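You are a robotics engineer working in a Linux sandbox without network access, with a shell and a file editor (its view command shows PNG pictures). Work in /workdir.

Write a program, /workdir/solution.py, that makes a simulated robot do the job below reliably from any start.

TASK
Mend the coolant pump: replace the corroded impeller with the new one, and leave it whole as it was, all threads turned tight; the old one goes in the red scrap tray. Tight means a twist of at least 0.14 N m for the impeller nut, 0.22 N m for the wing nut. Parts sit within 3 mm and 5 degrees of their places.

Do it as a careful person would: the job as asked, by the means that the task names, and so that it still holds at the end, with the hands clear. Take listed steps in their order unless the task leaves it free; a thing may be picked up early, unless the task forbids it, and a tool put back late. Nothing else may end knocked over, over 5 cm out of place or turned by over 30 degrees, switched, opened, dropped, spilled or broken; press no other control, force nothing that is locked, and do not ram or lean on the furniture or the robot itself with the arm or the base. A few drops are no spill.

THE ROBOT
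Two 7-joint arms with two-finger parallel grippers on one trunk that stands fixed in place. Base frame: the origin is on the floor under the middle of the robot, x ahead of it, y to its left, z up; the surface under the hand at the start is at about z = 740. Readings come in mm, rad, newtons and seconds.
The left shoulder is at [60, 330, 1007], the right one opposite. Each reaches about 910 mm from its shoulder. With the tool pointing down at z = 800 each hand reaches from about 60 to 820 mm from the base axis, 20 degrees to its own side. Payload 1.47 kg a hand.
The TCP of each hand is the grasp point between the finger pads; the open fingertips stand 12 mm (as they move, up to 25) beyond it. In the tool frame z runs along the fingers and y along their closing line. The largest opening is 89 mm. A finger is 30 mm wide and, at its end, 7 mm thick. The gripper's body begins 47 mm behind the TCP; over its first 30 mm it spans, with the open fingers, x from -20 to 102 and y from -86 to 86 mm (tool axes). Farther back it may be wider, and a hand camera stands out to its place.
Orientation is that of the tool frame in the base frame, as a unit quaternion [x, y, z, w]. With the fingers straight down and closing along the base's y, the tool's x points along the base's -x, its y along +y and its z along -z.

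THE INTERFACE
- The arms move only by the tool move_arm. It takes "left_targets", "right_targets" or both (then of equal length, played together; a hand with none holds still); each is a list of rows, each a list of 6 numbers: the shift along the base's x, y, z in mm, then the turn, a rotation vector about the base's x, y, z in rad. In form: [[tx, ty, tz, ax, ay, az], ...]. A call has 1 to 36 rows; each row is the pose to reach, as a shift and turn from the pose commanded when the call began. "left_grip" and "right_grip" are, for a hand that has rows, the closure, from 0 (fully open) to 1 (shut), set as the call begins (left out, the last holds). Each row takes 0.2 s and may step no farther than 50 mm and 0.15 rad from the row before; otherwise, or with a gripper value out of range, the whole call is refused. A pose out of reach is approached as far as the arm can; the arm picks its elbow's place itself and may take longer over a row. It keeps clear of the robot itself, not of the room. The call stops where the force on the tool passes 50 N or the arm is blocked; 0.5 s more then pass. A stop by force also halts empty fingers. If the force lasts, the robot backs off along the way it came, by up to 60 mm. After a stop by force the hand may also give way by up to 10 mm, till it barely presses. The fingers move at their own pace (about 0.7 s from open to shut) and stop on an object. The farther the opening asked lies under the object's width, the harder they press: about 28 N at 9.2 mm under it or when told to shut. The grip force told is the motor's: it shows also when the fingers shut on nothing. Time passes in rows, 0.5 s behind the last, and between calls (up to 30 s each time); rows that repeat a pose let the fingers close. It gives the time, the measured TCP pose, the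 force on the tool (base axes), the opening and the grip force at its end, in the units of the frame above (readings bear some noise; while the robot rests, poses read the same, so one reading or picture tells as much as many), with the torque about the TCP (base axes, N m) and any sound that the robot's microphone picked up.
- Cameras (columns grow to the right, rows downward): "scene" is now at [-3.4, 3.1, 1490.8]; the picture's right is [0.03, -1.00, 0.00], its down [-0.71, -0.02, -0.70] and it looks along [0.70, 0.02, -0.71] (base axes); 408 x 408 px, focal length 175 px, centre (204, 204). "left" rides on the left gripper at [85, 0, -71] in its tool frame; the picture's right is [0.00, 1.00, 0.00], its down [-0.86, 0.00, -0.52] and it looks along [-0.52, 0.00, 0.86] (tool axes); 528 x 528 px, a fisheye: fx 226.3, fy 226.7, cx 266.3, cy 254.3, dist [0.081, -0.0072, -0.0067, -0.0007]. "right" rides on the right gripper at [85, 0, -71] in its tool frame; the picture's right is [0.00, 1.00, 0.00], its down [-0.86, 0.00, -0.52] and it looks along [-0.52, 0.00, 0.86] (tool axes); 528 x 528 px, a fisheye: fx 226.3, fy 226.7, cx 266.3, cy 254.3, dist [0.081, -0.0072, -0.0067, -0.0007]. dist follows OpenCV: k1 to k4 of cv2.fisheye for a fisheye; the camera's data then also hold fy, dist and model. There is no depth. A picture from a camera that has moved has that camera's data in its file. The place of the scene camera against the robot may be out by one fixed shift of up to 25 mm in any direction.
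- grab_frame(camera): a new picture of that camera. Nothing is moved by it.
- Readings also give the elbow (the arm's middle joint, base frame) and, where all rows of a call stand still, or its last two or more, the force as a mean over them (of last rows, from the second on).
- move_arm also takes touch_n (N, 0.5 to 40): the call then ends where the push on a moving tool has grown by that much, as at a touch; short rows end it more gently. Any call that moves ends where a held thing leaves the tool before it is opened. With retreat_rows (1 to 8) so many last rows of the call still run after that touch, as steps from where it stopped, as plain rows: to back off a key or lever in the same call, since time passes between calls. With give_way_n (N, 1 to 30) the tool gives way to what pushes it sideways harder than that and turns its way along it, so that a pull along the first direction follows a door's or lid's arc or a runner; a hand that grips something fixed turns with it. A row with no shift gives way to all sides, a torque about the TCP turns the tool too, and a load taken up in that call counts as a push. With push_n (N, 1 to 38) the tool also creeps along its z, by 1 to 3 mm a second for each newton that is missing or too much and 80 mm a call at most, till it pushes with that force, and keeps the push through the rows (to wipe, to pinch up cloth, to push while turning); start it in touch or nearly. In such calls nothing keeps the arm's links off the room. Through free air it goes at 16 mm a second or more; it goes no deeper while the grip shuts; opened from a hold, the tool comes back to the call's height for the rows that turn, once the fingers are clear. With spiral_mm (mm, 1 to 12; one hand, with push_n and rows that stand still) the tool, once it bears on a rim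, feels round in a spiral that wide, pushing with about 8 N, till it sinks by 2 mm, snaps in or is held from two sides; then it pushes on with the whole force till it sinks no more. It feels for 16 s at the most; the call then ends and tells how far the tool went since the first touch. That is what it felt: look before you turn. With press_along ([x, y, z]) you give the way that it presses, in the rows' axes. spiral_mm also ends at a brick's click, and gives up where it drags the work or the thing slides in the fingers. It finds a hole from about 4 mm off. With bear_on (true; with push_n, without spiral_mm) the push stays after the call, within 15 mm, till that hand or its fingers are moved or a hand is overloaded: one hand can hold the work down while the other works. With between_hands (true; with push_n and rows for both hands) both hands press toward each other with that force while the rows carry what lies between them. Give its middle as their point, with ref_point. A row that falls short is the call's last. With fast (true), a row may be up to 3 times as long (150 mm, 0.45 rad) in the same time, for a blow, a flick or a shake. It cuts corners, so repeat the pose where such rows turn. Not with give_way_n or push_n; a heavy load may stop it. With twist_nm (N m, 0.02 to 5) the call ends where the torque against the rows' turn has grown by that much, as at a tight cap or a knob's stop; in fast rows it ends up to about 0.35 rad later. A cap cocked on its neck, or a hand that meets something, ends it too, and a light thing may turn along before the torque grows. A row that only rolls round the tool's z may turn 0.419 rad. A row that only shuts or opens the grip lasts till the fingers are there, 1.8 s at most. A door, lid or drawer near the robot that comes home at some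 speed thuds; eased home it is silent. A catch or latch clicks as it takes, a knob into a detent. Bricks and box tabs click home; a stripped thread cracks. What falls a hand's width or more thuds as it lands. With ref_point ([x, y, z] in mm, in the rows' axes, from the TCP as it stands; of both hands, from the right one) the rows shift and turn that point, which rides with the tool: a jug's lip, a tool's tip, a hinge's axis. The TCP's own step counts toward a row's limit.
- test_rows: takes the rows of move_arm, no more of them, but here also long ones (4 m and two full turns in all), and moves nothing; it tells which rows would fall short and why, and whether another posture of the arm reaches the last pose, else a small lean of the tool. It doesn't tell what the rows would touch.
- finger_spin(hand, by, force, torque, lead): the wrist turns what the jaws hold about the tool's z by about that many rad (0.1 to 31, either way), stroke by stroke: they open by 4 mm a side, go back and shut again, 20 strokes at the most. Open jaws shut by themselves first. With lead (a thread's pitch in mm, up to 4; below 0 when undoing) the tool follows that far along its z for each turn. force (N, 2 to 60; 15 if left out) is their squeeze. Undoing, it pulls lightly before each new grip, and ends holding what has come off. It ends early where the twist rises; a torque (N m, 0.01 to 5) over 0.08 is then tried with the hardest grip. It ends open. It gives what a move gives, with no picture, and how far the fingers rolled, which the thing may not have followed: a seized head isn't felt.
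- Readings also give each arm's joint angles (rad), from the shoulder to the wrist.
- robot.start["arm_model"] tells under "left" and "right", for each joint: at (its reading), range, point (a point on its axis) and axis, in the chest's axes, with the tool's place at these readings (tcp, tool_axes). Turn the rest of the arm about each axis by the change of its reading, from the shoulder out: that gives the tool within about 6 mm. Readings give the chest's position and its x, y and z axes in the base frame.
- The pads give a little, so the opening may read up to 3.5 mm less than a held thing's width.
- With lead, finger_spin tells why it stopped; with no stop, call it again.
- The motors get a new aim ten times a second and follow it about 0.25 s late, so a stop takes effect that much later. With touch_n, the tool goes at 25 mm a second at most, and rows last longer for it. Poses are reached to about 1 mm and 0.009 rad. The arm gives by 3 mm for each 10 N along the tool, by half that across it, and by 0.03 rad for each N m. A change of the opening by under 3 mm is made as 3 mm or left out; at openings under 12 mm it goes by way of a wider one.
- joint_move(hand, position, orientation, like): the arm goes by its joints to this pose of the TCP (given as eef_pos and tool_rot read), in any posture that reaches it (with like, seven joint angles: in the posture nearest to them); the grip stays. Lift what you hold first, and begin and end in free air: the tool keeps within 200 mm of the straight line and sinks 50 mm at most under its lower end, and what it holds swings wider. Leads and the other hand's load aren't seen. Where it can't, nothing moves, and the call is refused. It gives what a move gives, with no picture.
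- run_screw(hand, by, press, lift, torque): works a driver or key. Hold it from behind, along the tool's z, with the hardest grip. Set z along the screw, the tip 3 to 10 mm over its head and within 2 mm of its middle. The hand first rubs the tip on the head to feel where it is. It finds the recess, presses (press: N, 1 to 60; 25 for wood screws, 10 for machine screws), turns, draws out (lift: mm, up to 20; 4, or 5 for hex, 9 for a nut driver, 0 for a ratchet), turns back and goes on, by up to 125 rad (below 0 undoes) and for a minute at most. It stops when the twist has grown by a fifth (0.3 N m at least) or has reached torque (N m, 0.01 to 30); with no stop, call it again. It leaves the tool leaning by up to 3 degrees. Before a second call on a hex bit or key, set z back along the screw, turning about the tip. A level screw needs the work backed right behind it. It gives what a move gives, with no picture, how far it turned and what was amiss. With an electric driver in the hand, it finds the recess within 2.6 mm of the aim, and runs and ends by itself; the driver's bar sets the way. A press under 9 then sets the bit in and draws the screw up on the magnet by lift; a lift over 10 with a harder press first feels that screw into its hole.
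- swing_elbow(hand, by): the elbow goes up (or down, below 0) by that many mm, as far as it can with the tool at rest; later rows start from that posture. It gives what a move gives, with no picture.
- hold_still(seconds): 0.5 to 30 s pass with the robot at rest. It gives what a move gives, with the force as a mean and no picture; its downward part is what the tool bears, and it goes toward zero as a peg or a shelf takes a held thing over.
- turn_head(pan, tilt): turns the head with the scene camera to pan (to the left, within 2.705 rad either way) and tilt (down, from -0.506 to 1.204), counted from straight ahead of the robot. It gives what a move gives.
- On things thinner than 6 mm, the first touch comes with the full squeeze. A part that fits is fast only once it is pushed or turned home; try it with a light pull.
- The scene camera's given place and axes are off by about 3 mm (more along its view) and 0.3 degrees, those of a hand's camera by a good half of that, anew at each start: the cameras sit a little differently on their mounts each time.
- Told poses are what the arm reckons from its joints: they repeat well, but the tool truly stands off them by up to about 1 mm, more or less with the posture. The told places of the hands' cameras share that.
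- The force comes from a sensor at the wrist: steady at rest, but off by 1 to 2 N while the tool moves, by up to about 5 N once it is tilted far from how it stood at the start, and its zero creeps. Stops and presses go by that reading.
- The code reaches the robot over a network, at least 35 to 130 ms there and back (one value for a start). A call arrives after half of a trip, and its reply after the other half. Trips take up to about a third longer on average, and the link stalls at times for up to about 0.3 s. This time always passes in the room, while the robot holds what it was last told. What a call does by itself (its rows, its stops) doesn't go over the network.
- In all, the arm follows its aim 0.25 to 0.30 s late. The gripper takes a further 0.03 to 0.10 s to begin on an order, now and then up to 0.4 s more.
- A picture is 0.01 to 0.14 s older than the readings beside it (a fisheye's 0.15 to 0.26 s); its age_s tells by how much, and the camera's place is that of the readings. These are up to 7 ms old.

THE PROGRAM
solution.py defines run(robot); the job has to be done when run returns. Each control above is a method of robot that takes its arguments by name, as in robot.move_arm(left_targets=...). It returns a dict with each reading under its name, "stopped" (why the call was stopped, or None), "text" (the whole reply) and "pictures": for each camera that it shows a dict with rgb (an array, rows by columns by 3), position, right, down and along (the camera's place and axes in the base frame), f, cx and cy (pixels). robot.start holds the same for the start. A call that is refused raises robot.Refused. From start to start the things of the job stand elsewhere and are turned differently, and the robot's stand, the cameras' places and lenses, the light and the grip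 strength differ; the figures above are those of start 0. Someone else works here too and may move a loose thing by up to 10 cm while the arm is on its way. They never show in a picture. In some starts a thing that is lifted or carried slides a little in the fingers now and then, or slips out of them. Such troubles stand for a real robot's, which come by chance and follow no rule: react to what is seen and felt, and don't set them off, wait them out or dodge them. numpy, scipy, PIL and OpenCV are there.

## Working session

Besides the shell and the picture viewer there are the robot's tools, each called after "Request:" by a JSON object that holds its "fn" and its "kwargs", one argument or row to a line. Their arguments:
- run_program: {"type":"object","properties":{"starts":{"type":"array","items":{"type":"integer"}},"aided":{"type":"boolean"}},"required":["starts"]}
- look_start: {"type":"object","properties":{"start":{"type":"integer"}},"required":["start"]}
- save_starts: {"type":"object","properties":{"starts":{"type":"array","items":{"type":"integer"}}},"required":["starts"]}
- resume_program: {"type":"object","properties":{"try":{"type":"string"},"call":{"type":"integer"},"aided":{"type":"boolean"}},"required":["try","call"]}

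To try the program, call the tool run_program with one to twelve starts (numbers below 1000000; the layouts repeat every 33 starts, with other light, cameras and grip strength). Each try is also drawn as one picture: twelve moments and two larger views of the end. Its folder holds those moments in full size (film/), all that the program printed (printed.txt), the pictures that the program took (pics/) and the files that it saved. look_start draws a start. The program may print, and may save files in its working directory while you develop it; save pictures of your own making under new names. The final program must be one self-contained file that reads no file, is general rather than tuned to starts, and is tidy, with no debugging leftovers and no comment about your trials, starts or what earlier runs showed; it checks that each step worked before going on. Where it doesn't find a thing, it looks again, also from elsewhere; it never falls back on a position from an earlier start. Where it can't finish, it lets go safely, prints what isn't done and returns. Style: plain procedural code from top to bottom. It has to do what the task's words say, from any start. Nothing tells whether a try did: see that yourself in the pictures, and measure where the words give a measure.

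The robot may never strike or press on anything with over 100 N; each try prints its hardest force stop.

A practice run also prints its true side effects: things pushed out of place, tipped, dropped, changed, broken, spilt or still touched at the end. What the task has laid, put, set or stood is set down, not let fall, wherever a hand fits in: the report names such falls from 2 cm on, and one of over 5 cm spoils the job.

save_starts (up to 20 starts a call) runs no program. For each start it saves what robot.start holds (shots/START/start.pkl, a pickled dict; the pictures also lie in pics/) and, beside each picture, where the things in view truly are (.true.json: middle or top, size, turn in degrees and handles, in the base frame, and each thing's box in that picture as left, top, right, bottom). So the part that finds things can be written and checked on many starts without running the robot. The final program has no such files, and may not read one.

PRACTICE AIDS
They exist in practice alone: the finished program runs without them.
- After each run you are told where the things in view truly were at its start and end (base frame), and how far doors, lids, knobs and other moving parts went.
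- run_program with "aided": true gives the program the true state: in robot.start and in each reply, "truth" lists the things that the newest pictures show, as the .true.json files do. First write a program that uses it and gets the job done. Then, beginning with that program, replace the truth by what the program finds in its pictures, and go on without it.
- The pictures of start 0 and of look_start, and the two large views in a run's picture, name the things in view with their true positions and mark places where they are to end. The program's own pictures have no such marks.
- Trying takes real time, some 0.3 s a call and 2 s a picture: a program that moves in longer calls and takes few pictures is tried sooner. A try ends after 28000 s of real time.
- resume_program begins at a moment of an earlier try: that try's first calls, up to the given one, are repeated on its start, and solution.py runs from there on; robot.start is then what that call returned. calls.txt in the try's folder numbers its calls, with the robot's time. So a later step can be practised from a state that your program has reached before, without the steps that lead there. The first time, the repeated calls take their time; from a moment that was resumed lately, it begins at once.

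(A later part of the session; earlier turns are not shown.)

```bash
cd /workdir && wc -l sol.py && sed -n 1,420p sol.py
```

```text
1477 sol.py
"""Mend the coolant pump: take it apart, swap the impeller and build it up again.

Lengths are in mm, angles in rad, places in the base frame. A pose of a hand is
[x, y, z, yaw, tilt]: at yaw 0 its camera is on the robot's side, and a tilt raises the camera.
"""
import re
from contextlib import suppress
from itertools import islice
from types import SimpleNamespace as Record

import cv2
import numpy as np
from scipy.optimize import least_squares
from scipy.spatial.transform import Rotation

PI = np.pi
TABLE = 740.0                   # height of the bench
TRAY = 744.0                    # height of the scrap tray's floor
FLANGE = 819.0                  # height of the pump's gasket
CARRY = 900.0                   # TCP height at which a held part clears the pump
ALOFT = 970.0                   # TCP height from which the arm may move by its joints
HOVER = 45.0                    # height over a grip from which the hand looks and feels its way down
STUD = 60.0                     # from the pump's axis to each stud
BASE = np.array([65.0, 55.0])   # half the length and width of the pump's base plate
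PITCH = 1.25                    # of all three threads
FINGERTIP = 25.0                # how far the fingertips stand beyond the TCP
FULL_GAP = 88.9
CAMERA_OUT = 85.0               # from the TCP to the hand's camera, across the tool
STRETCH = 638.0                 # longest comfortable way from shoulder to wrist
ROLL_RANGE = (0.35, 5.1)        # yaw that the wrist allows, counted towards the arm's own side
YAWS = np.outer([-1, 1], np.arange(*ROLL_RANGE, 0.13)).ravel()
TILTS = (0.0, 0.17, 0.26, 0.35, 0.44)         # for reaching far
POSTURE = [0.2, -0.6, -0.3, 2.3, -0.2, 1.5, 0.0]        # joint angles of an arm at rest
STEEPEST = 1.1                  # tilt at which the wrist still clears the bench
ALL_ROUND = ((PI, CAMERA_OUT), (PI / 2, 0), (3 * PI / 2, 0), (PI, 0))       # yaw and offset of four views
HUES = {'red': (-0.2, 0.13, 0.45, 0.35),      # lowest and highest hue, least saturation and red
        'brown': (0.16, 0.36, 0.35, 0.1),
        'orange': (0.36, 0.57, 0.38, 0.3),
        'brass': (0.55, 0.85, 0.24, 0.25)}

job = Record()


class Unfinished(Exception):
    """The job cannot be taken further."""


class OutOfReach(Unfinished):
    """An arm cannot get to a pose."""


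class Jolted(Unfinished):
    """A move was stopped by a force that it did not expect."""


class Missing(Unfinished):
    """A part does not stand on the bench."""


class Dropped(Exception):
    """The held part has left the fingers."""


# ---------------------------------------------------------------- geometry

def unit(angle):
    return np.array([np.cos(angle), np.sin(angle)])


def turned(vector, angle):
    return vector[0] * unit(angle) + vector[1] * unit(angle + PI / 2)


def bearing(vector):
    return np.arctan2(vector[1], vector[0])


def wrapped(angle, period=2 * PI):
    return (angle + period / 2) % period - period / 2


def distance(a, b):
    return np.linalg.norm(np.subtract(a, b), axis=-1)


def orientation(yaw, tilt):
    return Rotation.from_euler('ZY', [yaw, tilt]) * Rotation.from_quat([0, 1, 0, 0])


def circle(radius, height, sign, at=0.0):
    """Edge points (x, y, height, direction of growing brightness); sign 1 is a dark hole."""
    c, s = unit(np.arange(32) * PI / 16)
    return np.c_[at + radius * c, radius * s, np.full(32, height), sign * c, sign * s]


def drum(radius, *heights):
    return np.array([[*radius * unit(k * PI / 8), z] for k in range(16) for z in heights])


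def wing_blade(side):
    corners = ((6, 1.5), (15, 8), (18, 15), (16, 20), (11, 20), (6, 10))
    return np.array([(x, side * out, z) for out, z in corners for x in (-2.25, 2.25)])


def cover_outline():
    """Edge points along the four straight sides of the cover's plate."""
    points = []
    for flip in ((1, 1), (1, -1), (-1, 1), (-1, -1)):
        normal = unit(np.arccos(28 / STUD)) * flip
        side = np.linspace(41 * normal, 13 * normal + [STUD * flip[0], 0], 10)[:-1]
        points += [[*point, 7, *-normal] for point in side]
    return np.array(points)


COVER_OUTLINE = cover_outline()
COVER_HOLES = np.vstack([circle(4.5, 7, 1, at) for at in (-STUD, STUD)])


def make_part(name, **features):
    """A part's record.

    width: of what the fingers grip; gap: their opening to clear it; span: the same, however it lies;
    grip: TCP height over its foot;
    seat: height of its foot on the pump; entry: TCP height at which it meets its stud or shaft;
    posts: (place along its axis, radius, height) of its bulk; room: free radius it needs on the bench;
    blob: tone, edges and blur by which it is found from afar; bore: tone and edges of its hole.
    Nuts also have solids: their convex pieces; waist: the height at which they are widest;
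    rests: (lean, roll) in which they can lie; snug and tight: torques.
    """
    return Record(**{'name': name, 'xy': None, 'yaw': 0.0, 'foot': TABLE, 'solids': None, 'strokes': 0, **features})


def make_parts():
    wing = dict(width=16, gap=50, span=48, grip=27, seat=826, entry=861, posts=[(0, 18, 20)], room=45,
                blob=('pale', circle(4.2, 11, 1), 0), bore=('pale', circle(4.2, 11, 1)), snug=0.12, tight=0.36,
                solids=[drum(7.8, 0, 11), drum(4.1, 0), drum(4.1, 11), wing_blade(1), wing_blade(-1)], waist=15,
                rests=[(0, 0), (PI / 2, 0.35), (PI / 2, -0.35), (2.11, 0), (PI, 0)])
    impeller = dict(width=19, gap=36, span=80, grip=39, seat=805, entry=877, posts=[(0, 29, 13), (0, 10, 25)], room=55,
                    bore=('bright', circle(4.2, 25, 1)))
    job.wings = [make_part(f'{which} wing nut', **wing) for which in ('first', 'second')]
    job.old = make_part('corroded impeller', blob=('brown', circle(27, 6, -1), 5), **impeller)
    job.new = make_part('new impeller', blob=('orange', circle(27, 6, -1), 5), **impeller)
    job.nut = make_part('impeller nut', width=20, gap=36, span=34, grip=28, seat=830, entry=866,
                        posts=[(0, 10, 14)], room=40, snug=0.08, tight=0.15,
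                        blob=('brass', circle(10, 9, -1), 3), bore=('bright', circle(4.2, 14, 1)),
                        solids=[drum(10, 2, 14), drum(7, 0, 2), drum(4.1, 0), drum(4.1, 14)], waist=7,
                        rests=[(0, 0), (PI / 2, 0)])
    job.cover = make_part('cover', width=36, gap=56, span=60, grip=38, seat=FLANGE, entry=875, room=90,
                          posts=[(0, 18, 36), (0, 41, 7), (-30, 27, 7), (30, 27, 7), (-STUD, 13, 7), (STUD, 13, 7)],
                          blob=('pale', circle(13, 36, 1), 0), bore=('pale', circle(13, 36, 1)))
    job.parts = [*job.wings, job.cover, job.nut, job.old, job.new]


# ---------------------------------------------------------------- readings and motion

def reading(arm, name):
    return np.array(job.reply[f'{arm.name}_{name}'], float)


def place(arm):
    return reading(arm, 'eef_pos') - arm.bias


def attitude(arm):
    return Rotation.from_quat(reading(arm, 'tool_rot'))


def heading(arm, near):
    """The measured yaw, on the turn nearest to the given one."""
    across = attitude(arm).apply([0, 1, 0])
    return near + wrapped(np.arctan2(-across[0], across[1]) - near)


def push(arm):
    """Upward force on the tool since the fingers last closed; below 0 when it pulls."""
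    return reading(arm, 'ft_force')[2] - arm.idle_force


def twist(arm):
    """Torque against a tightening turn since the fingers last closed."""
    return reading(arm, 'moment')[2] - arm.idle_torque


def send(arm, rows, gap=None, **stops):
    """Play rows; tells whether a touch or a twist ended them."""
    order = {f'{arm.name}_targets': np.asarray(rows, float).tolist(), **stops}
    if gap is not None:
        order[f'{arm.name}_grip'] = 1 - gap / FULL_GAP
    job.reply = job.robot.move_arm(**order)
    return job.reply['stopped']


def falls_short(reply):
    shortfall = re.search(r'short by ([\d.]+) mm and ([\d.]+) rad', reply['text'])
    return shortfall is not None and (float(shortfall[1]) > 2 or float(shortfall[2]) > 0.03)


def rows_to(arm, poses):
    """Rows from the present pose to these; a turn of over half a circle keeps its sense."""
    rows, back = [], orientation(*arm.pose[3:]).inv()
    for pose in poses:
        turn, roll = (orientation(*pose[3:]) * back).as_rotvec(), pose[3] - arm.pose[3]
        if abs(roll) > 2 and turn[2] * roll < 0:
            turn *= 1 - 2 * PI / np.linalg.norm(turn)
        rows.append([*map(float, np.r_[pose[:3] - arm.pose[:3], turn])])
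    return rows


def move(arm, xy=None, z=None, yaw=None, tilt=None, gap=None, step=40.0, turn=0.41, rest=0, **stops):
    """Set the fingers, then go straight to a pose. Tells whether a touch or twist asked for ended it."""
    start, goal = arm.pose, arm.pose.copy()
    for where, value in ((slice(2), xy), (2, z), (3, yaw), (4, tilt)):
        if value is not None:
            goal[where] = value
    span = goal - start
    if start[4] or goal[4]:
        turn = min(turn, 0.14)
    count = int(np.ceil(max(np.linalg.norm(span[:3]) / step, np.hypot(*span[3:]) / turn)))
    count = min(count, 33)
    shares = [0] * (gap is not None or not count) + [k / count for k in range(1, count + 1)] + [1] * rest
    why = send(arm, rows_to(arm, [start + span * k for k in shares]), gap, **stops) or ''
    arm.pose, felt = goal, 'asked' in why
    if not why and not falls_short(job.reply):
        return False
    if felt and 'touch_n' in stops:
        arm.pose[:3] = start[:3] + span[:3] * ((place(arm) - start[:3]) @ span[:3]) / (span[:3] @ span[:3])
    else:
        arm.pose[:3] = place(arm)
    if span[3]:
        arm.pose[3] = heading(arm, start[3] + span[3] / 2)
    if 'left the tool' in why:
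        raise Dropped
    if not why:
        raise OutOfReach(f'the {arm.name} arm falls short')
    if not felt:
        raise Jolted(f'the {arm.name} hand was stopped: {why}')
    return True


def settle(arm, tries=1):
    """In free air, take out what the hand stands off the pose that it is meant to have."""
    for _ in range(tries):
        shift = arm.pose[:3] - place(arm)
        lean = (orientation(*arm.pose[3:]) * attitude(arm).inv()).as_rotvec()
        if max(np.linalg.norm(shift[:2]), abs(shift[2]) / 1.5) < 0.9 and np.linalg.norm(lean) < 0.008:
            return
        count = int(max(np.linalg.norm(shift) / 30, np.linalg.norm(lean) / 0.1)) + 1
        rows = np.linspace(0, np.r_[shift, lean], count + 1)[1:]
        send(arm, [*rows, rows[-1]])


def wring(arm, *pose, **options):
    """Turn a part on its stud or shaft as in move; if it catches, the stroke ends there."""
    try:
        return move(arm, *pose, **options)
    except Jolted:
        job.jolts += 1
        if job.jolts > 3:
            raise
        settle(arm)
        return False


def close(arm):
    """Shut the fingers; tells the width that they stop at."""
    arm.idle_force, arm.idle_torque = reading(arm, 'ft_force')[2], reading(arm, 'moment')[2]
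    move(arm, gap=0)
    return reading(arm, 'finger_gap')


def holds(arm, part):
    return abs(reading(arm, 'finger_gap') - part.width) < 3.5


def check_load(arm):
    if reading(arm, 'finger_gap') < 2.5:
        raise Dropped


def withdraw(arm):
    """Go up, then by the joints to the resting place, with the elbow high and the wrist in the middle of its range."""
    with suppress(OutOfReach):
        if arm.pose[2] < CARRY - 1:
            move(arm, z=CARRY)
        if arm.pose[2] < ALOFT - 1:
            move(arm, within_reach(arm, arm.pose[:2], ALOFT), ALOFT)
    try:
        for _ in range(2):
            job.reply = job.robot.joint_move(hand=arm.name, position=arm.rest.tolist(), like=POSTURE,
                                             orientation=orientation(PI, 0).as_quat().tolist())
            if not job.reply['stopped']:
                break
        else:
            raise Jolted(f'the {arm.name} arm does not get to its resting place')
        arm.pose = np.r_[place(arm), arm.side * PI, 0.0]
    except job.robot.Refused:
        move(arm, arm.rest[:2], arm.rest[2], arm.side * PI, 0.0)


def rise(arm):
    """Go up to the carrying height; a steep tilt has bent the wrist the other way, which is undone."""
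    if arm.pose[4] > TILTS[-1]:
        withdraw(arm)
    elif arm.pose[2] < CARRY - 1:
        move(arm, z=CARRY)


def in_reach(arm, poses):
    """Whether the arm can go through these poses, without moving it."""
    way = [arm.pose]
    for pose in poses:
        way += [*np.linspace(way[-1], pose, int(abs(pose[3] - way[-1][3]) / 1.5) + 2)[1:]]
    return not falls_short(job.robot.test_rows(**{f'{arm.name}_targets': rows_to(arm, way)}))


def route(arm, goal):
    """The corners of a way over the top of everything, turning at the end that is nearer to the robot.

    The arm must also be able to sink from the goal and rise again; if it cannot, it tries from its resting posture.
    """
    for afresh in (False, True):
        if afresh:
            withdraw(arm)
        start = np.r_[arm.pose[:2], max(arm.pose[2], CARRY), arm.pose[3:]]
        end = np.r_[goal[:2], max(goal[2], CARRY), goal[3:]]
        corner = np.r_[start[:3], end[3:]] if end[0] > start[0] else np.r_[end[:3], start[3:]]
        if in_reach(arm, [start, corner, end, goal - [0, 0, HOVER, 0, 0], end]):
            return [start, corner, end]
    arm.no_go.append(goal)
    raise OutOfReach(f'the {arm.name} arm does not reach far enough')


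def travel(arm, xy, z, yaw, tilt=0.0, gap=None):
    """Go to a pose by way of the carrying height; the other arm makes room."""
    if job.active not in (None, arm):
        withdraw(job.active)
    job.active, goal = arm, np.r_[xy, z, yaw, tilt]
    if distance(xy, arm.pose[:2]) > 8 or np.abs(arm.pose[3:] - goal[3:]).max() > 0.15:
        corners = route(arm, goal)
        for corner in corners:
            if distance(corner[:3], arm.pose[:3]) > 1 or np.abs(corner[3:] - arm.pose[3:]).max() > 0.01:
                move(arm, corner[:2], *corner[2:], gap=None if corner is corners[0] else gap)
                gap = gap if corner is corners[0] else None
        if distance(place(arm), arm.pose[:3]) > 4:
            settle(arm, 2)
    move(arm, xy, z, yaw, tilt, gap, rest=1)
    settle(arm)


def make_arm(name, side):
    """An arm's record; the arm goes to its resting place."""
    arm = Record(name=name, side=side, shoulder=np.array([60, 330 * side, 1007.0]), bias=np.zeros(3), held=None,
                 rest=np.array([330, 380 * side, 1030.0]), idle_force=0.0, idle_torque=0.0, calibrated=False,
                 no_go=[])
    start = job.robot.start
    camera, to_tool = start['pictures'][name], Rotation.from_quat(start[f'{name}_tool_rot']).inv()
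    arm.lens = to_tool.apply(np.subtract(camera['position'], start[f'{name}_eef_pos']))
    arm.lens_axes = to_tool.apply([camera[axis] for axis in ('right', 'down', 'along')])
    arm.pose = np.r_[place(arm), heading(arm, side * (PI + reading(arm, 'joint angles')[6])), 0.0]
    withdraw(arm)
    return arm


# ---------------------------------------------------------------- pictures

def look(arm):
    """A picture of the hand's camera, placed by the tool's pose, with the bench's grey scaled to 1."""
    view = Record(**job.robot.grab_frame(camera=arm.name)['pictures'][arm.name], tones={})
    view.position, view.axes = place(arm) + attitude(arm).apply(arm.lens), attitude(arm).apply(arm.lens_axes)
    rgb = cv2.GaussianBlur(np.asarray(view.rgb, 'f4'), (0, 0), 0.6)
    pixels = rgb[60:270:3, 100:430:3].reshape(-1, 3)
    grey = pixels[(np.ptp(pixels, axis=1) < 0.25 * pixels.max(1)) & (pixels.max(1) > 40)]
    view.rgb = rgb / np.median(grey if len(grey) > 200 else pixels + 1, axis=0)
    return view


def tone(view, name):
    """The picture as one channel: its darkest, its brightest, or a mask of one colour."""
    if name not in view.tones:
        if name in HUES:
            r, g, b = cv2.split(cv2.GaussianBlur(view.rgb, (0, 0), 0.9))
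            low, high, saturation, red = HUES[name]
            hue = (g - b) / (np.abs(r - b) + 0.02)
            mask = (low < hue) & (hue < high) & (r - b > saturation * (r + 0.05)) & (r > red)
            view.tones[name] = cv2.GaussianBlur(mask.astype('f4'), (0, 0), 1.2)
        else:
            view.tones[name] = view.rgb.min(2) if name == 'pale' else view.rgb.max(2)
    return view.tones[name]


def project(view, points):
    x, y, z = np.moveaxis((points - view.position) @ view.axes.T, -1, 0)
    r = np.hypot(x, y) + 1e-9
    angle = np.arctan2(r, z)
    scale = angle * np.polyval([*view.dist[::-1], 1], angle * angle) / r
    return (view.cx + view.f * scale * x).astype('f4'), (view.cy + view.fy * scale * y).astype('f4')


def sample(view, name, points):
    return cv2.remap(tone(view, name), *project(view, points), cv2.INTER_LINEAR)


def at_height(xy, z):
    return np.concatenate([xy, np.broadcast_to(z, xy.shape[:-1])[..., None]], axis=-1)


def contrast(view, name, edges, poses, z, blur):
    """How well each pose (x, y, yaw) of a set of edges fits the picture, from -1 to 1."""
    scores = []
    for some in np.array_split(poses, len(poses) // 4000 + 1):
        c, s = unit(some[:, 2:])
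        sides = []
        for shift in (blur, -blur):
            x, y = (edges[:, :2] + shift * edges[:, 3:]).T
            xy = some[:, None, :2] + np.dstack([c * x - s * y, s * x + c * y])
            sides.append(sample(view, name, at_height(xy, z + edges[:, 2])))
        if name in HUES:
            scores.append((sides[0] - sides[1]).mean(1))
        else:
            scores.append(((sides[0] - sides[1]) / (sides[0] + sides[1] + 0.08)).mean(1))
```

```bash
cd /workdir && sed -n 420,900p sol.py
```

```text
            scores.append(((sides[0] - sides[1]) / (sides[0] + sides[1] + 0.08)).mean(1))
    return np.concatenate(scores)


def match(view, name, edges, pose, z, reach, swing=0.0, blur=0.0, allowed=None):
    """The best pose of a set of edges within reach and swing of a guess, and its score."""
    size = np.abs(edges[:, :2]).max()
    pixel = distance([*pose[:2], z + edges[:, 2].max()], view.position) / view.f
    blur = step = max(blur, 1.2 * pixel, 1.0)
    while step > 0.15:
        n, m = int(np.ceil(reach / step)), int(np.ceil(swing * size / step))
        poses = pose + np.mgrid[-n:n + 1, -n:n + 1, -m:m + 1].reshape(3, -1).T * [step, step, step / size]
        if allowed:
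            poses = poses[allowed(poses[:, :2])]
            if not len(poses):
                return pose, -1.0
        scores = contrast(view, name, edges, poses, z, blur)
        pose = poses[scores.argmax()]
        reach, swing, step = min(reach, step), min(swing, step / size), step / 3
    return pose, scores.max()


def refine(view, name, edges, pose, z):
    """Fit a pose to the steepest slopes across a set of edges, to a fraction of a pixel."""
    pose, across = np.array(pose), np.linspace(-1.8, 1.8, 37)
    size = np.abs(edges[:, :2]).max()
    lever = (edges[:, 0] * edges[:, 4] - edges[:, 1] * edges[:, 3]) / size
    for _ in range(3):
        points, normals = (np.array([turned(v, pose[2]) for v in edges[:, k:k + 2]]) for k in (0, 3))
        lines = pose[:2] + points[:, None] + normals[:, None] * across[:, None]
        slope = np.gradient(sample(view, name, at_height(lines, z + edges[:, 2:3])), axis=1)
        peak = slope.max(1)
        weight = np.clip(slope - peak[:, None] / 2, 0, None) + 1e-9
        found = weight @ across / weight.sum(1)
        sharp = peak > max(0.35 * np.median(peak), 0)
        model = np.c_[normals, lever, np.ones(len(edges))][sharp]
        fit = least_squares(lambda x: np.r_[model @ x - found[sharp], x * [0.02, 0.02, 0.02, 0.3]],
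                            np.zeros(4), loss='cauchy', f_scale=0.2)
        pose += fit.x[:3] / [1, 1, size]
    return pose


def far_side(view, edges, pose):
    """Those edges of a hole that do not face the camera: seen aslant, the near ones are hidden or faint."""
    towards = turned(view.position[:2] - pose[:2], -pose[2])
    return edges[edges[:, 3:] @ towards < 0.4 * max(np.linalg.norm(towards), 60)]


def measure(view, part, xy, foot, reach, yaw=0.0, least=0.22):
    """The pose (x, y, yaw) of an upright part's bore near a guess, or None."""
    (name, edges), pose = part.bore, np.r_[xy, yaw]
    if part in job.wings:
        edges = far_side(view, edges, pose)
    pose, score = match(view, name, edges, pose, foot, reach)
    if score < least:
        return None
    return refine(view, name, edges, pose, foot)


def cover_plate(view, pose, foot, swing, edges):
    """The pose of the cover's plate by its holes or its outline, nearest to a guess; None if it does not show."""
    found, _ = match(view, 'pale', edges, pose, foot, 0, swing)
    if edges is COVER_HOLES:
        edges = far_side(view, edges, found)
    found, score = match(view, 'pale', edges, found, foot, 2, 0.03)
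    if score < 0.1:
        return None
    found = refine(view, 'pale', edges, found, foot)
    return np.r_[found[:2], pose[2] + wrapped(found[2] - pose[2], PI)]


def from_above(view, xy, count, pixel, z):
    """A grid round xy at height z, and the logarithm of the picture's brightness on it."""
    grid = xy + pixel * np.dstack(np.meshgrid(*[np.arange(-count, count + 1)] * 2))
    return grid, np.log(sample(view, 'pale', at_height(grid, z)) + 0.1)


def edge_field(image, floor):
    """The direction of the edges in an image, whichever side of them is brighter."""
    slope = cv2.Sobel(image, -1, 1, 0) + 1j * cv2.Sobel(image, -1, 0, 1)
    field = slope ** 2 / (np.abs(slope) ** 2 + floor ** 2)
    return np.dstack([field.real, field.imag]).astype('f4')


def sketch(view, solids, xy, count, pixel):
    """The edges that solids show to the camera, drawn on a grid round xy on the bench."""
    image = np.zeros((2 * count + 1,) * 2, 'u1')
    far_first = sorted(solids, key=lambda solid: -distance(solid.mean(0), view.position))
    for solid, grey in zip(far_first, (255, 90, 170, 250, 130)):
        rays = solid - view.position
        flat = view.position[:2] + rays[:, :2] * (TABLE - view.position[2]) / rays[:, 2:]
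        corners = (16 * ((flat - xy) / pixel + count)).astype('i4')
        cv2.fillConvexPoly(image, cv2.convexHull(corners), grey, cv2.LINE_AA, 4)
    field = edge_field(cv2.GaussianBlur(image / np.float32(255), (0, 0), 0.7), 1.0)
    return field / np.linalg.norm(field, axis=2).sum()


def repose(views, nut, xy, reach):
    """How a nut near xy most likely lies: the place of its waist, its lean and the yaw of a hand that would right it."""
    pixel, size, count = 0.7, 45, int(reach / 0.7)
    fields = [edge_field(from_above(view, xy, size + count, pixel, TABLE)[1], 0.25) for view in views]
    best = Record(score=-1.0)
    for lean, roll in nut.rests:
        for yaw in np.arange(36 if lean else 18) * PI / 18:
            turn = Rotation.from_euler('ZYZ', [yaw, -lean, roll])
            solids = [turn.apply(solid - [0, 0, nut.waist]) for solid in nut.solids]
            solids = [solid + [*xy, TABLE - np.vstack(solids)[:, 2].min()] for solid in solids]
            fits = [cv2.matchTemplate(field, sketch(view, solids, xy, size, pixel), cv2.TM_CCORR)
                    for view, field in zip(views, fields)]
            lenient = [(fit + cv2.dilate(fit, np.ones((7, 7)))) / 2 for fit in fits]
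            _, score, _, at = cv2.minMaxLoc(np.mean(lenient, axis=0))
            if score > best.score:
                best = Record(score=score, xy=xy + pixel * (np.array(at) - count), lean=lean, yaw=yaw)
    return best


def in_plain_view(view, points):
    """Which points the hand's own fingers and the picture's rim leave in view."""
    u, v = project(view, points)
    return (v < 272) & (np.hypot(u - view.cx, v - view.cy) < 240)


def behind_pump(view, points, margin):
    """Which points are hidden by the pump's flange or outlet."""
    hidden = np.zeros(points.shape[:-1], bool)
    for x, y, radius, top in pump_posts():
        if top > FLANGE - 5:
            share = (FLANGE - 3 - view.position[2]) / (points[..., 2:] - view.position[2])
            hidden |= distance(view.position[:2] + share * (points - view.position)[..., :2], [x, y]) < radius + margin
    return hidden


def spot_wing(view, part, allowed):
    """Find a wing nut, upright or not, among the specks of a picture."""
    grid, image = from_above(view, view.position[:2], 160, 1.5, TABLE + 8)
    detail = cv2.GaussianBlur(np.abs(image - cv2.GaussianBlur(image, (0, 0), 1.5)), (0, 0), 5)
    specks = grid[(detail == cv2.dilate(detail, np.ones((11, 11)))) & (detail > 0.03)]
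    specks = [xy for xy in specks[allowed(specks)] if depth_in_tray(xy) < -8 and xy[0] > job.pump.xy[0] - 365
              and (np.abs(turned(xy - job.pump.xy, -job.pump.yaw)) - BASE).max() > 3]
    specks = sorted(specks, key=lambda xy: distance(xy, part.xy))[:10]
    best = max((repose([view], part, xy, 10) for xy in specks), key=lambda lie: lie.score, default=None)
    if best is None or best.score < 0.28:
        return False
    part.xy = best.xy
    return True


def spot(view, part, ruled_out=()):
    """Look for a part anywhere on the bench in a picture and note its place; tells whether it shows."""
    name, edges, blur = part.blob
    taken, back = [(xy, 20) for xy in ruled_out], job.back - 120 * (part.solids is not None)
    if name == 'pale':
        taken += [(other.xy + at * unit(other.yaw), radius + 4) for other in job.parts
                  if other is not part and other.xy is not None for at, radius, _ in other.posts]

    def allowed(xy):
        points = at_height(xy, part.foot + edges[0, 2])
        good = in_plain_view(view, points) & (xy[:, 0] < back) & (np.abs(xy[:, 1]) < 560)
        if job.pump is not None:
            good &= ~behind_pump(view, points, 3)
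        for centre, radius in taken:
            good &= distance(xy, centre) > radius
        return good

    if part in job.wings:
        return spot_wing(view, part, allowed)
    reach = min(1.1 * (view.position[2] - part.foot), 420)
    for _ in range(8):
        pose, score = match(view, name, edges, np.r_[view.position[:2], 0], part.foot, reach, 0, blur, allowed)
        if score < (0.2 if part is job.cover else 0.3):
            break
        found = np.r_[pose[:2], part.yaw]
        if part is job.cover:
            found = cover_plate(view, found, part.foot, PI / 2, COVER_OUTLINE)
        if found is not None:
            part.xy, part.yaw = pose[:2], found[2]
            return True
        taken.append((pose[:2], 12))
    return False


def spot_tray(view):
    """Look for the red tray and note its outline; tells whether most of it shows."""
    grid = view.position[:2] + 2.0 * np.dstack(np.meshgrid(*[np.arange(-230, 231)] * 2))
    points = at_height(grid, TABLE + 15)
    red = (sample(view, 'red', points) > 0.5) & ~behind_pump(view, points, 5) & (grid[..., 0] < job.back + 80)
    red = cv2.morphologyEx(red.astype('u1'), cv2.MORPH_OPEN, np.ones((3, 3)))
    _, labels, stats, _ = cv2.connectedComponentsWithStats(cv2.dilate(red, np.ones((7, 7))))
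    if len(stats) < 2:
        return False
    patch = (labels == 1 + stats[1:, cv2.CC_STAT_AREA].argmax()) & (red > 0)
    outline = cv2.convexHull(grid[patch].astype('f4'))
    if not 9000 < cv2.contourArea(outline) < 22000:
        return False
    job.tray = Record(outline=outline, xy=np.array(cv2.minAreaRect(outline)[0]))
    return True


def depth_in_tray(xy):
    return cv2.pointPolygonTest(job.tray.outline, (float(xy[0]), float(xy[1])), True)


def nearest_arm(xy):
    return min(job.arms, key=lambda arm: distance(xy, arm.shoulder[:2]) - 120 * (arm is job.active))


def lookouts(near=None):
    """Pictures of the bench from ever other places, beginning over a point of interest."""
    stations = [] if near is None else [(near + d, 950) for d in ((0, 0), (0, 130), (0, -130), (-130, 0))]
    stations += [((600, 0), 1080)] + [((x, y), 950) for x in (660, 440) for y in (-280, 0, 280)]
    for (x, y), z in stations:
        xy = np.array([min(x, job.back - 50) - CAMERA_OUT, y], float)
        arm = nearest_arm(xy)
        xy = within_reach(arm, xy, z)
        xy[0] = max(xy[0], 250)
        try:
            travel(arm, xy, z, arm.side * PI)
        except OutOfReach:
            continue
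        yield look(arm)


def views_round(xy):
    """Pictures of one place from all sides."""
    arm, views = nearest_arm(xy), []
    for roll, back in ALL_ROUND:
        yaw = arm.side * roll
        try:
            travel(arm, within_reach(arm, xy + back * unit(yaw), CARRY), CARRY, yaw, gap=FULL_GAP)
        except OutOfReach:
            continue
        views.append(look(arm))
    if not views:
        raise OutOfReach('no hand gets near enough to look')
    return views


def search(part, ruled_out=()):
    if not any(spot(view, part, ruled_out) for view in lookouts(part.xy)):
        raise Missing(f'the {part.name} is nowhere to be seen')


def search_tray():
    if not any(spot_tray(view) for view in lookouts(job.tray and job.tray.xy)):
        raise Unfinished('the scrap tray is nowhere to be seen')


# ---------------------------------------------------------------- reach and clearance

def stretch(arm, xy, z, yaw, tilt):
    """The way from shoulder to wrist at a pose."""
    axis = orientation(yaw, tilt).apply([0, 0, 1])
    out = np.r_[xy, z] - 247 * axis - arm.shoulder
    along = out @ axis
    return np.hypot(along, np.linalg.norm(out - along * axis) - 76)


def within_reach(arm, xy, z):
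    """The place nearest to xy at which the hand can stand upright."""
    while stretch(arm, xy, z, 0, 0) > STRETCH:
        xy = xy + 0.01 * (arm.shoulder[:2] - xy)
    return xy


def pump_posts():
    """The pump's fixed bulk as upright cylinders (x, y, radius, top)."""
    if job.pump is None:
        return []
    posts = [(0, 0, 41, FLANGE), (0, 0, 5, 839)]
    posts += [(*(BASE - 11) * [x, y], 11, 750) for x in np.linspace(-1, 1, 7) for y in np.linspace(-1, 1, 5)]
    for s in (-1, 1):
        posts += [(30 * s, 0, 27, FLANGE), (STUD * s, 0, 13, FLANGE), (STUD * s, 0, 5, 839), (15 * s, -38, 17, 805)]
    posts += [(19, out, 13, 822) for out in (45, 60, 75)]
    return [(*job.pump.xy + turned(post, job.pump.yaw), *post[2:]) for post in posts]


def obstacles(but, foot):
    """All that stands in the way of a part at this height, as upright cylinders."""
    posts = pump_posts()
    for part in job.parts:
        if part is not but and part.xy is not None:
            posts += [(*part.xy + at * unit(part.yaw), radius, part.foot + top) for at, radius, top in part.posts]
    corners = cv2.boxPoints(cv2.minAreaRect(job.tray.outline))
    for a, b in zip(corners, np.roll(corners, 1, axis=0)):
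        posts += [(*point, 3, TABLE + 25) for point in np.linspace(a, b, 10)]
    return np.array([post for post in posts if post[3] > foot])


def hand_points(gap):
    """Points on the fingers, the gripper's body and the wrist, in the tool frame; the camera's are the last."""
    points = [(x, s * (gap / 2 + out), z) for x in (-15, 0, 15) for s in (-1, 1)
              for out, z in ((-8, FINGERTIP), (0, FINGERTIP), (8, FINGERTIP), (17, 0), (30, -20), (42, -35))]
    points += [(x, y, -47) for x in np.linspace(-20, 102, 9) for y in np.linspace(-86, 86, 13)]
    points += [(x, y, z) for x, z in ((0, -77), (-45, -77), (-60, -160), (-130, -247)) for y in (-45, 0, 45)]
    points += [(102, y, -47) for y in (-20, 20)]
    return np.array(points, float)


def stance(arm, part, xy, foot, tilts, yaws=YAWS, gap=None):
    """The best (cost, yaw, tilt) for having a part in the fingers at a place, or None if there is none."""
    yaws = [yaw for yaw in yaws if ROLL_RANGE[0] <= arm.side * yaw <= ROLL_RANGE[1]]
    z, posts, hand, choices = foot + part.grip, obstacles(part, foot), hand_points(gap or part.gap), []
    for tilt in tilts:
        for yaw in yaws:
            length = max(stretch(arm, xy, height, yaw, tilt) for height in (z, CARRY))
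            if length > STRETCH:
                continue
            if any(distance(xy, pose[:2]) < 50 and abs(yaw - pose[3]) < 1 and tilt == pose[4] for pose in arm.no_go):
                continue
            points = np.r_[xy, z] + orientation(yaw, tilt).apply(hand)
            clear = np.maximum(distance(points[:, None, :2], posts[:, :2]) - posts[:, 2],
                               2 * (points[:, 2:] - posts[:, 3])).min()
            if clear > 4:
                beyond = max(points[-2:, 0].max() - max(job.back - 20, xy[0] + 40), 0)
                cost = 3 * max(20 - clear, 0) + beyond + 120 * tilt + 0.5 * max(length - STRETCH + 15, 0)
                if part in job.wings and part.xy is not None:
                    cost += 40 * abs(wrapped(yaw - part.yaw, PI))
                choices.append((cost + 2 * abs(yaw - arm.pose[3]), yaw, tilt))
    return min(choices, default=None)


def best_stance(part, xy, tilts, yaws, gap=None):
    """The arm that best gets at a part on the bench and its stance, or twice None."""
    options = [(arm, stance(arm, part, xy, part.foot, tilts, yaws, gap)) for arm in job.arms]
    return min((option for option in options if option[1]), default=(None, None),
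               key=lambda option: option[1][0] - 10 * (option[0] is job.active))


def grip_yaws(part):
    """The yaws in which a part can be gripped: the cover along its length, a wing nut across its wings."""
    turns = np.arange(-6, 7) * PI
    if part is job.cover:
        return part.yaw - PI / 2 + turns
    if part in job.wings:
        return np.add.outer(part.yaw + turns, [0, -0.4, 0.4, -0.8, 0.8]).ravel()
    return YAWS


def parking_yaws(arm, xy, tilt):
    """The cover is put down across the bench; a steeply tilted hand has to point away from its shoulder."""
    if tilt > TILTS[-1]:
        out = xy - arm.shoulder[:2]
        return [arm.side * PI + bearing(out)] if np.linalg.norm(out) > 430 else []
    return arm.side * PI + np.linspace(-0.6, 0.6, 5) if arm.held is job.cover else YAWS


def free_spot(arm, taker, tilt, refused):
    """A clear place in front of the pump, and a yaw, at which this arm can put its part for the taker to fetch."""
    part = arm.held
    others = [(p.xy, p.room) for p in job.parts if p is not part and p.xy is not None and p.foot < TABLE + 10]
    others += [(job.tray.xy, 105), (job.pump.xy, 220 - part.room)] + [(xy, 20) for xy in refused]
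    spots = job.pump.xy + np.mgrid[-280:-59:20, -400:401:20].reshape(2, -1).T
    spots = spots[(spots[:, 1] * arm.side > -170) & (spots[:, 1] * taker.side > -170)]
    spots = spots[np.argsort(distance(spots, job.pump.xy + [-170, 130 * taker.side]))]
    space = np.min([distance(spots, centre) / (room + part.room) for centre, room in others], axis=0)
    for least in (1, 0.85, 0.72):
        for xy in spots[space > least]:
            choice = stance(arm, part, xy, TABLE, [tilt], parking_yaws(arm, xy, tilt))
            if choice and choice[0] < 15 / least ** 2 + 120 * tilt:
                if stretch(taker, xy, CARRY, 0, 0) < STRETCH - 40 * least:
                    return xy, choice[1]
    raise Unfinished(f'there is no room to put down the {part.name}')


# ---------------------------------------------------------------- handling parts on the bench

def take(arm, part):
    arm.held, part.xy = part, None
    part.grip_yaw = part.yaw - arm.pose[3]


def let_go(arm, foot):
    part, arm.held = arm.held, None
    part.xy, part.yaw, part.foot = arm.pose[:2].copy(), arm.pose[3] + part.grip_yaw, foot
    move(arm, gap=max(part.gap, min(reading(arm, 'finger_gap') + 10, FULL_GAP)))


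def set_down(arm, xy, foot, yaw, tilt):
    """Lower the held part till it stands and let go; keeps it if it meets nothing at that height."""
    z = foot + arm.held.grip
    if tilt > TILTS[-1]:
        rise(arm)
        travel(arm, xy, CARRY, yaw)
    travel(arm, xy, z + HOVER, yaw, tilt)
    check_load(arm)
    if move(arm, z=z + 18, step=5, touch_n=4) or not move(arm, z=foot + FINGERTIP - 5, step=2, touch_n=3):
        return False
    let_go(arm, foot)
    move(arm, z=z + HOVER)
    return True


def park(arm, taker, tilt=None, yaw=None):
    """Put the held part on the bench, within the taker's reach."""
    part, tilt, refused = arm.held, arm.pose[4] if tilt is None else tilt, []
    for _ in range(8):
        xy, easy_yaw = free_spot(arm, taker, tilt, refused)
        try:
            if set_down(arm, xy, TABLE, easy_yaw if yaw is None else yaw, tilt):
                return
        except Dropped:
            return recover(arm, part)
        except OutOfReach:
            if arm.held is None:
                return
        refused.append(xy)
    raise Unfinished(f'the {part.name} cannot be put down')


def pinch(part, xy, yaw=0.0):
    """Grip a part by its waist, however it lies; returns the arm that holds it, or None.

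    The given yaw is best. Hard by an obstacle, only the edge of the fingers gets at it.
    """
    nearest = min(obstacles(part, part.foot), key=lambda post: distance(post[:2], xy) - post[2])
    turns, away = np.arange(-4, 5) * PI, bearing(xy - nearest[:2])
    ways = [(xy, [0.0], yaw + turns[::2]), (xy, [0.0], yaw + turns[1::2]), (xy, [0.0], YAWS),
            (xy + 11 * unit(away), [0.0, 0.35, 0.55], YAWS[np.abs(wrapped(YAWS - away, PI)) < 0.6])]
    for xy, tilts, yaws in ways:
        arm, choice = best_stance(part, xy, tilts, yaws, part.span)
        if choice:
            break
    else:
        raise OutOfReach(f'the {part.name} lies where no hand gets at it')
    travel(arm, xy, CARRY, choice[1])
    travel(arm, xy, part.foot + part.grip + HOVER, *choice[1:], part.span)
    if not move(arm, z=part.foot + part.grip + 4, step=5, touch_n=4):
        move(arm, z=part.foot + 15, step=1.5, touch_n=3)
    move(arm, z=arm.pose[2] + 2)
    with suppress(Dropped):
        if close(arm) > 8 and not move(arm, z=arm.pose[2] + 20, step=4, touch_n=10):
            take(arm, part)
            return arm
    move(arm, gap=part.span)
    rise(arm)
    return None


def turn_over(nut, lie):
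    """Lay a fallen nut down tilted towards upright; failing that, in the open and facing so that it can be next time."""
    arm = pinch(nut, lie.xy, lie.yaw)
    if arm is None:
        return
    off = wrapped(lie.yaw - arm.pose[3], PI if lie.lean == PI else 2 * PI)
    if arm.pose[4] or not lie.lean:
        park(arm, arm)
    elif abs(off) < 0.2:
        park(arm, arm, lie.lean - PI / 2 if PI / 2 < lie.lean < PI else STEEPEST)
    else:
        park(arm, arm, 0.0, arm.side * PI - np.clip(off, -PI / 2, PI / 2))
    rise(arm)


def find(part, ruled_out=()):
    """Search the bench for a part that is not where it was left; a nut is also stood up where a hand gets at it."""
    ruled_out = list(ruled_out)
    for _ in range(14):
        part.foot = TABLE
        search(part, ruled_out)
        if depth_in_tray(part.xy) > 0:
            part.foot = TRAY
        if part.solids is None:
            return
        try:
            lie = repose(views_round(part.xy), part, part.xy, 16)
            if lie.score < 0.27:
                ruled_out.append(part.xy)
                continue
            part.xy, part.yaw = lie.xy, lie.yaw + PI / 2
            if not lie.lean and best_stance(part, part.xy, TILTS, grip_yaws(part))[1]:
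                return
            turn_over(part, lie)
        except OutOfReach:
            continue
    raise Unfinished(f'the {part.name} cannot be stood up again')


def pick_off_pump(part):
    """Put a part on the bench that has fallen on top of the pump, or back onto its stud or shaft."""
    arm, (name, edges, blur) = part.arm, part.blob
    other_studs = [wing.home for wing in job.wings if wing is not part]
```

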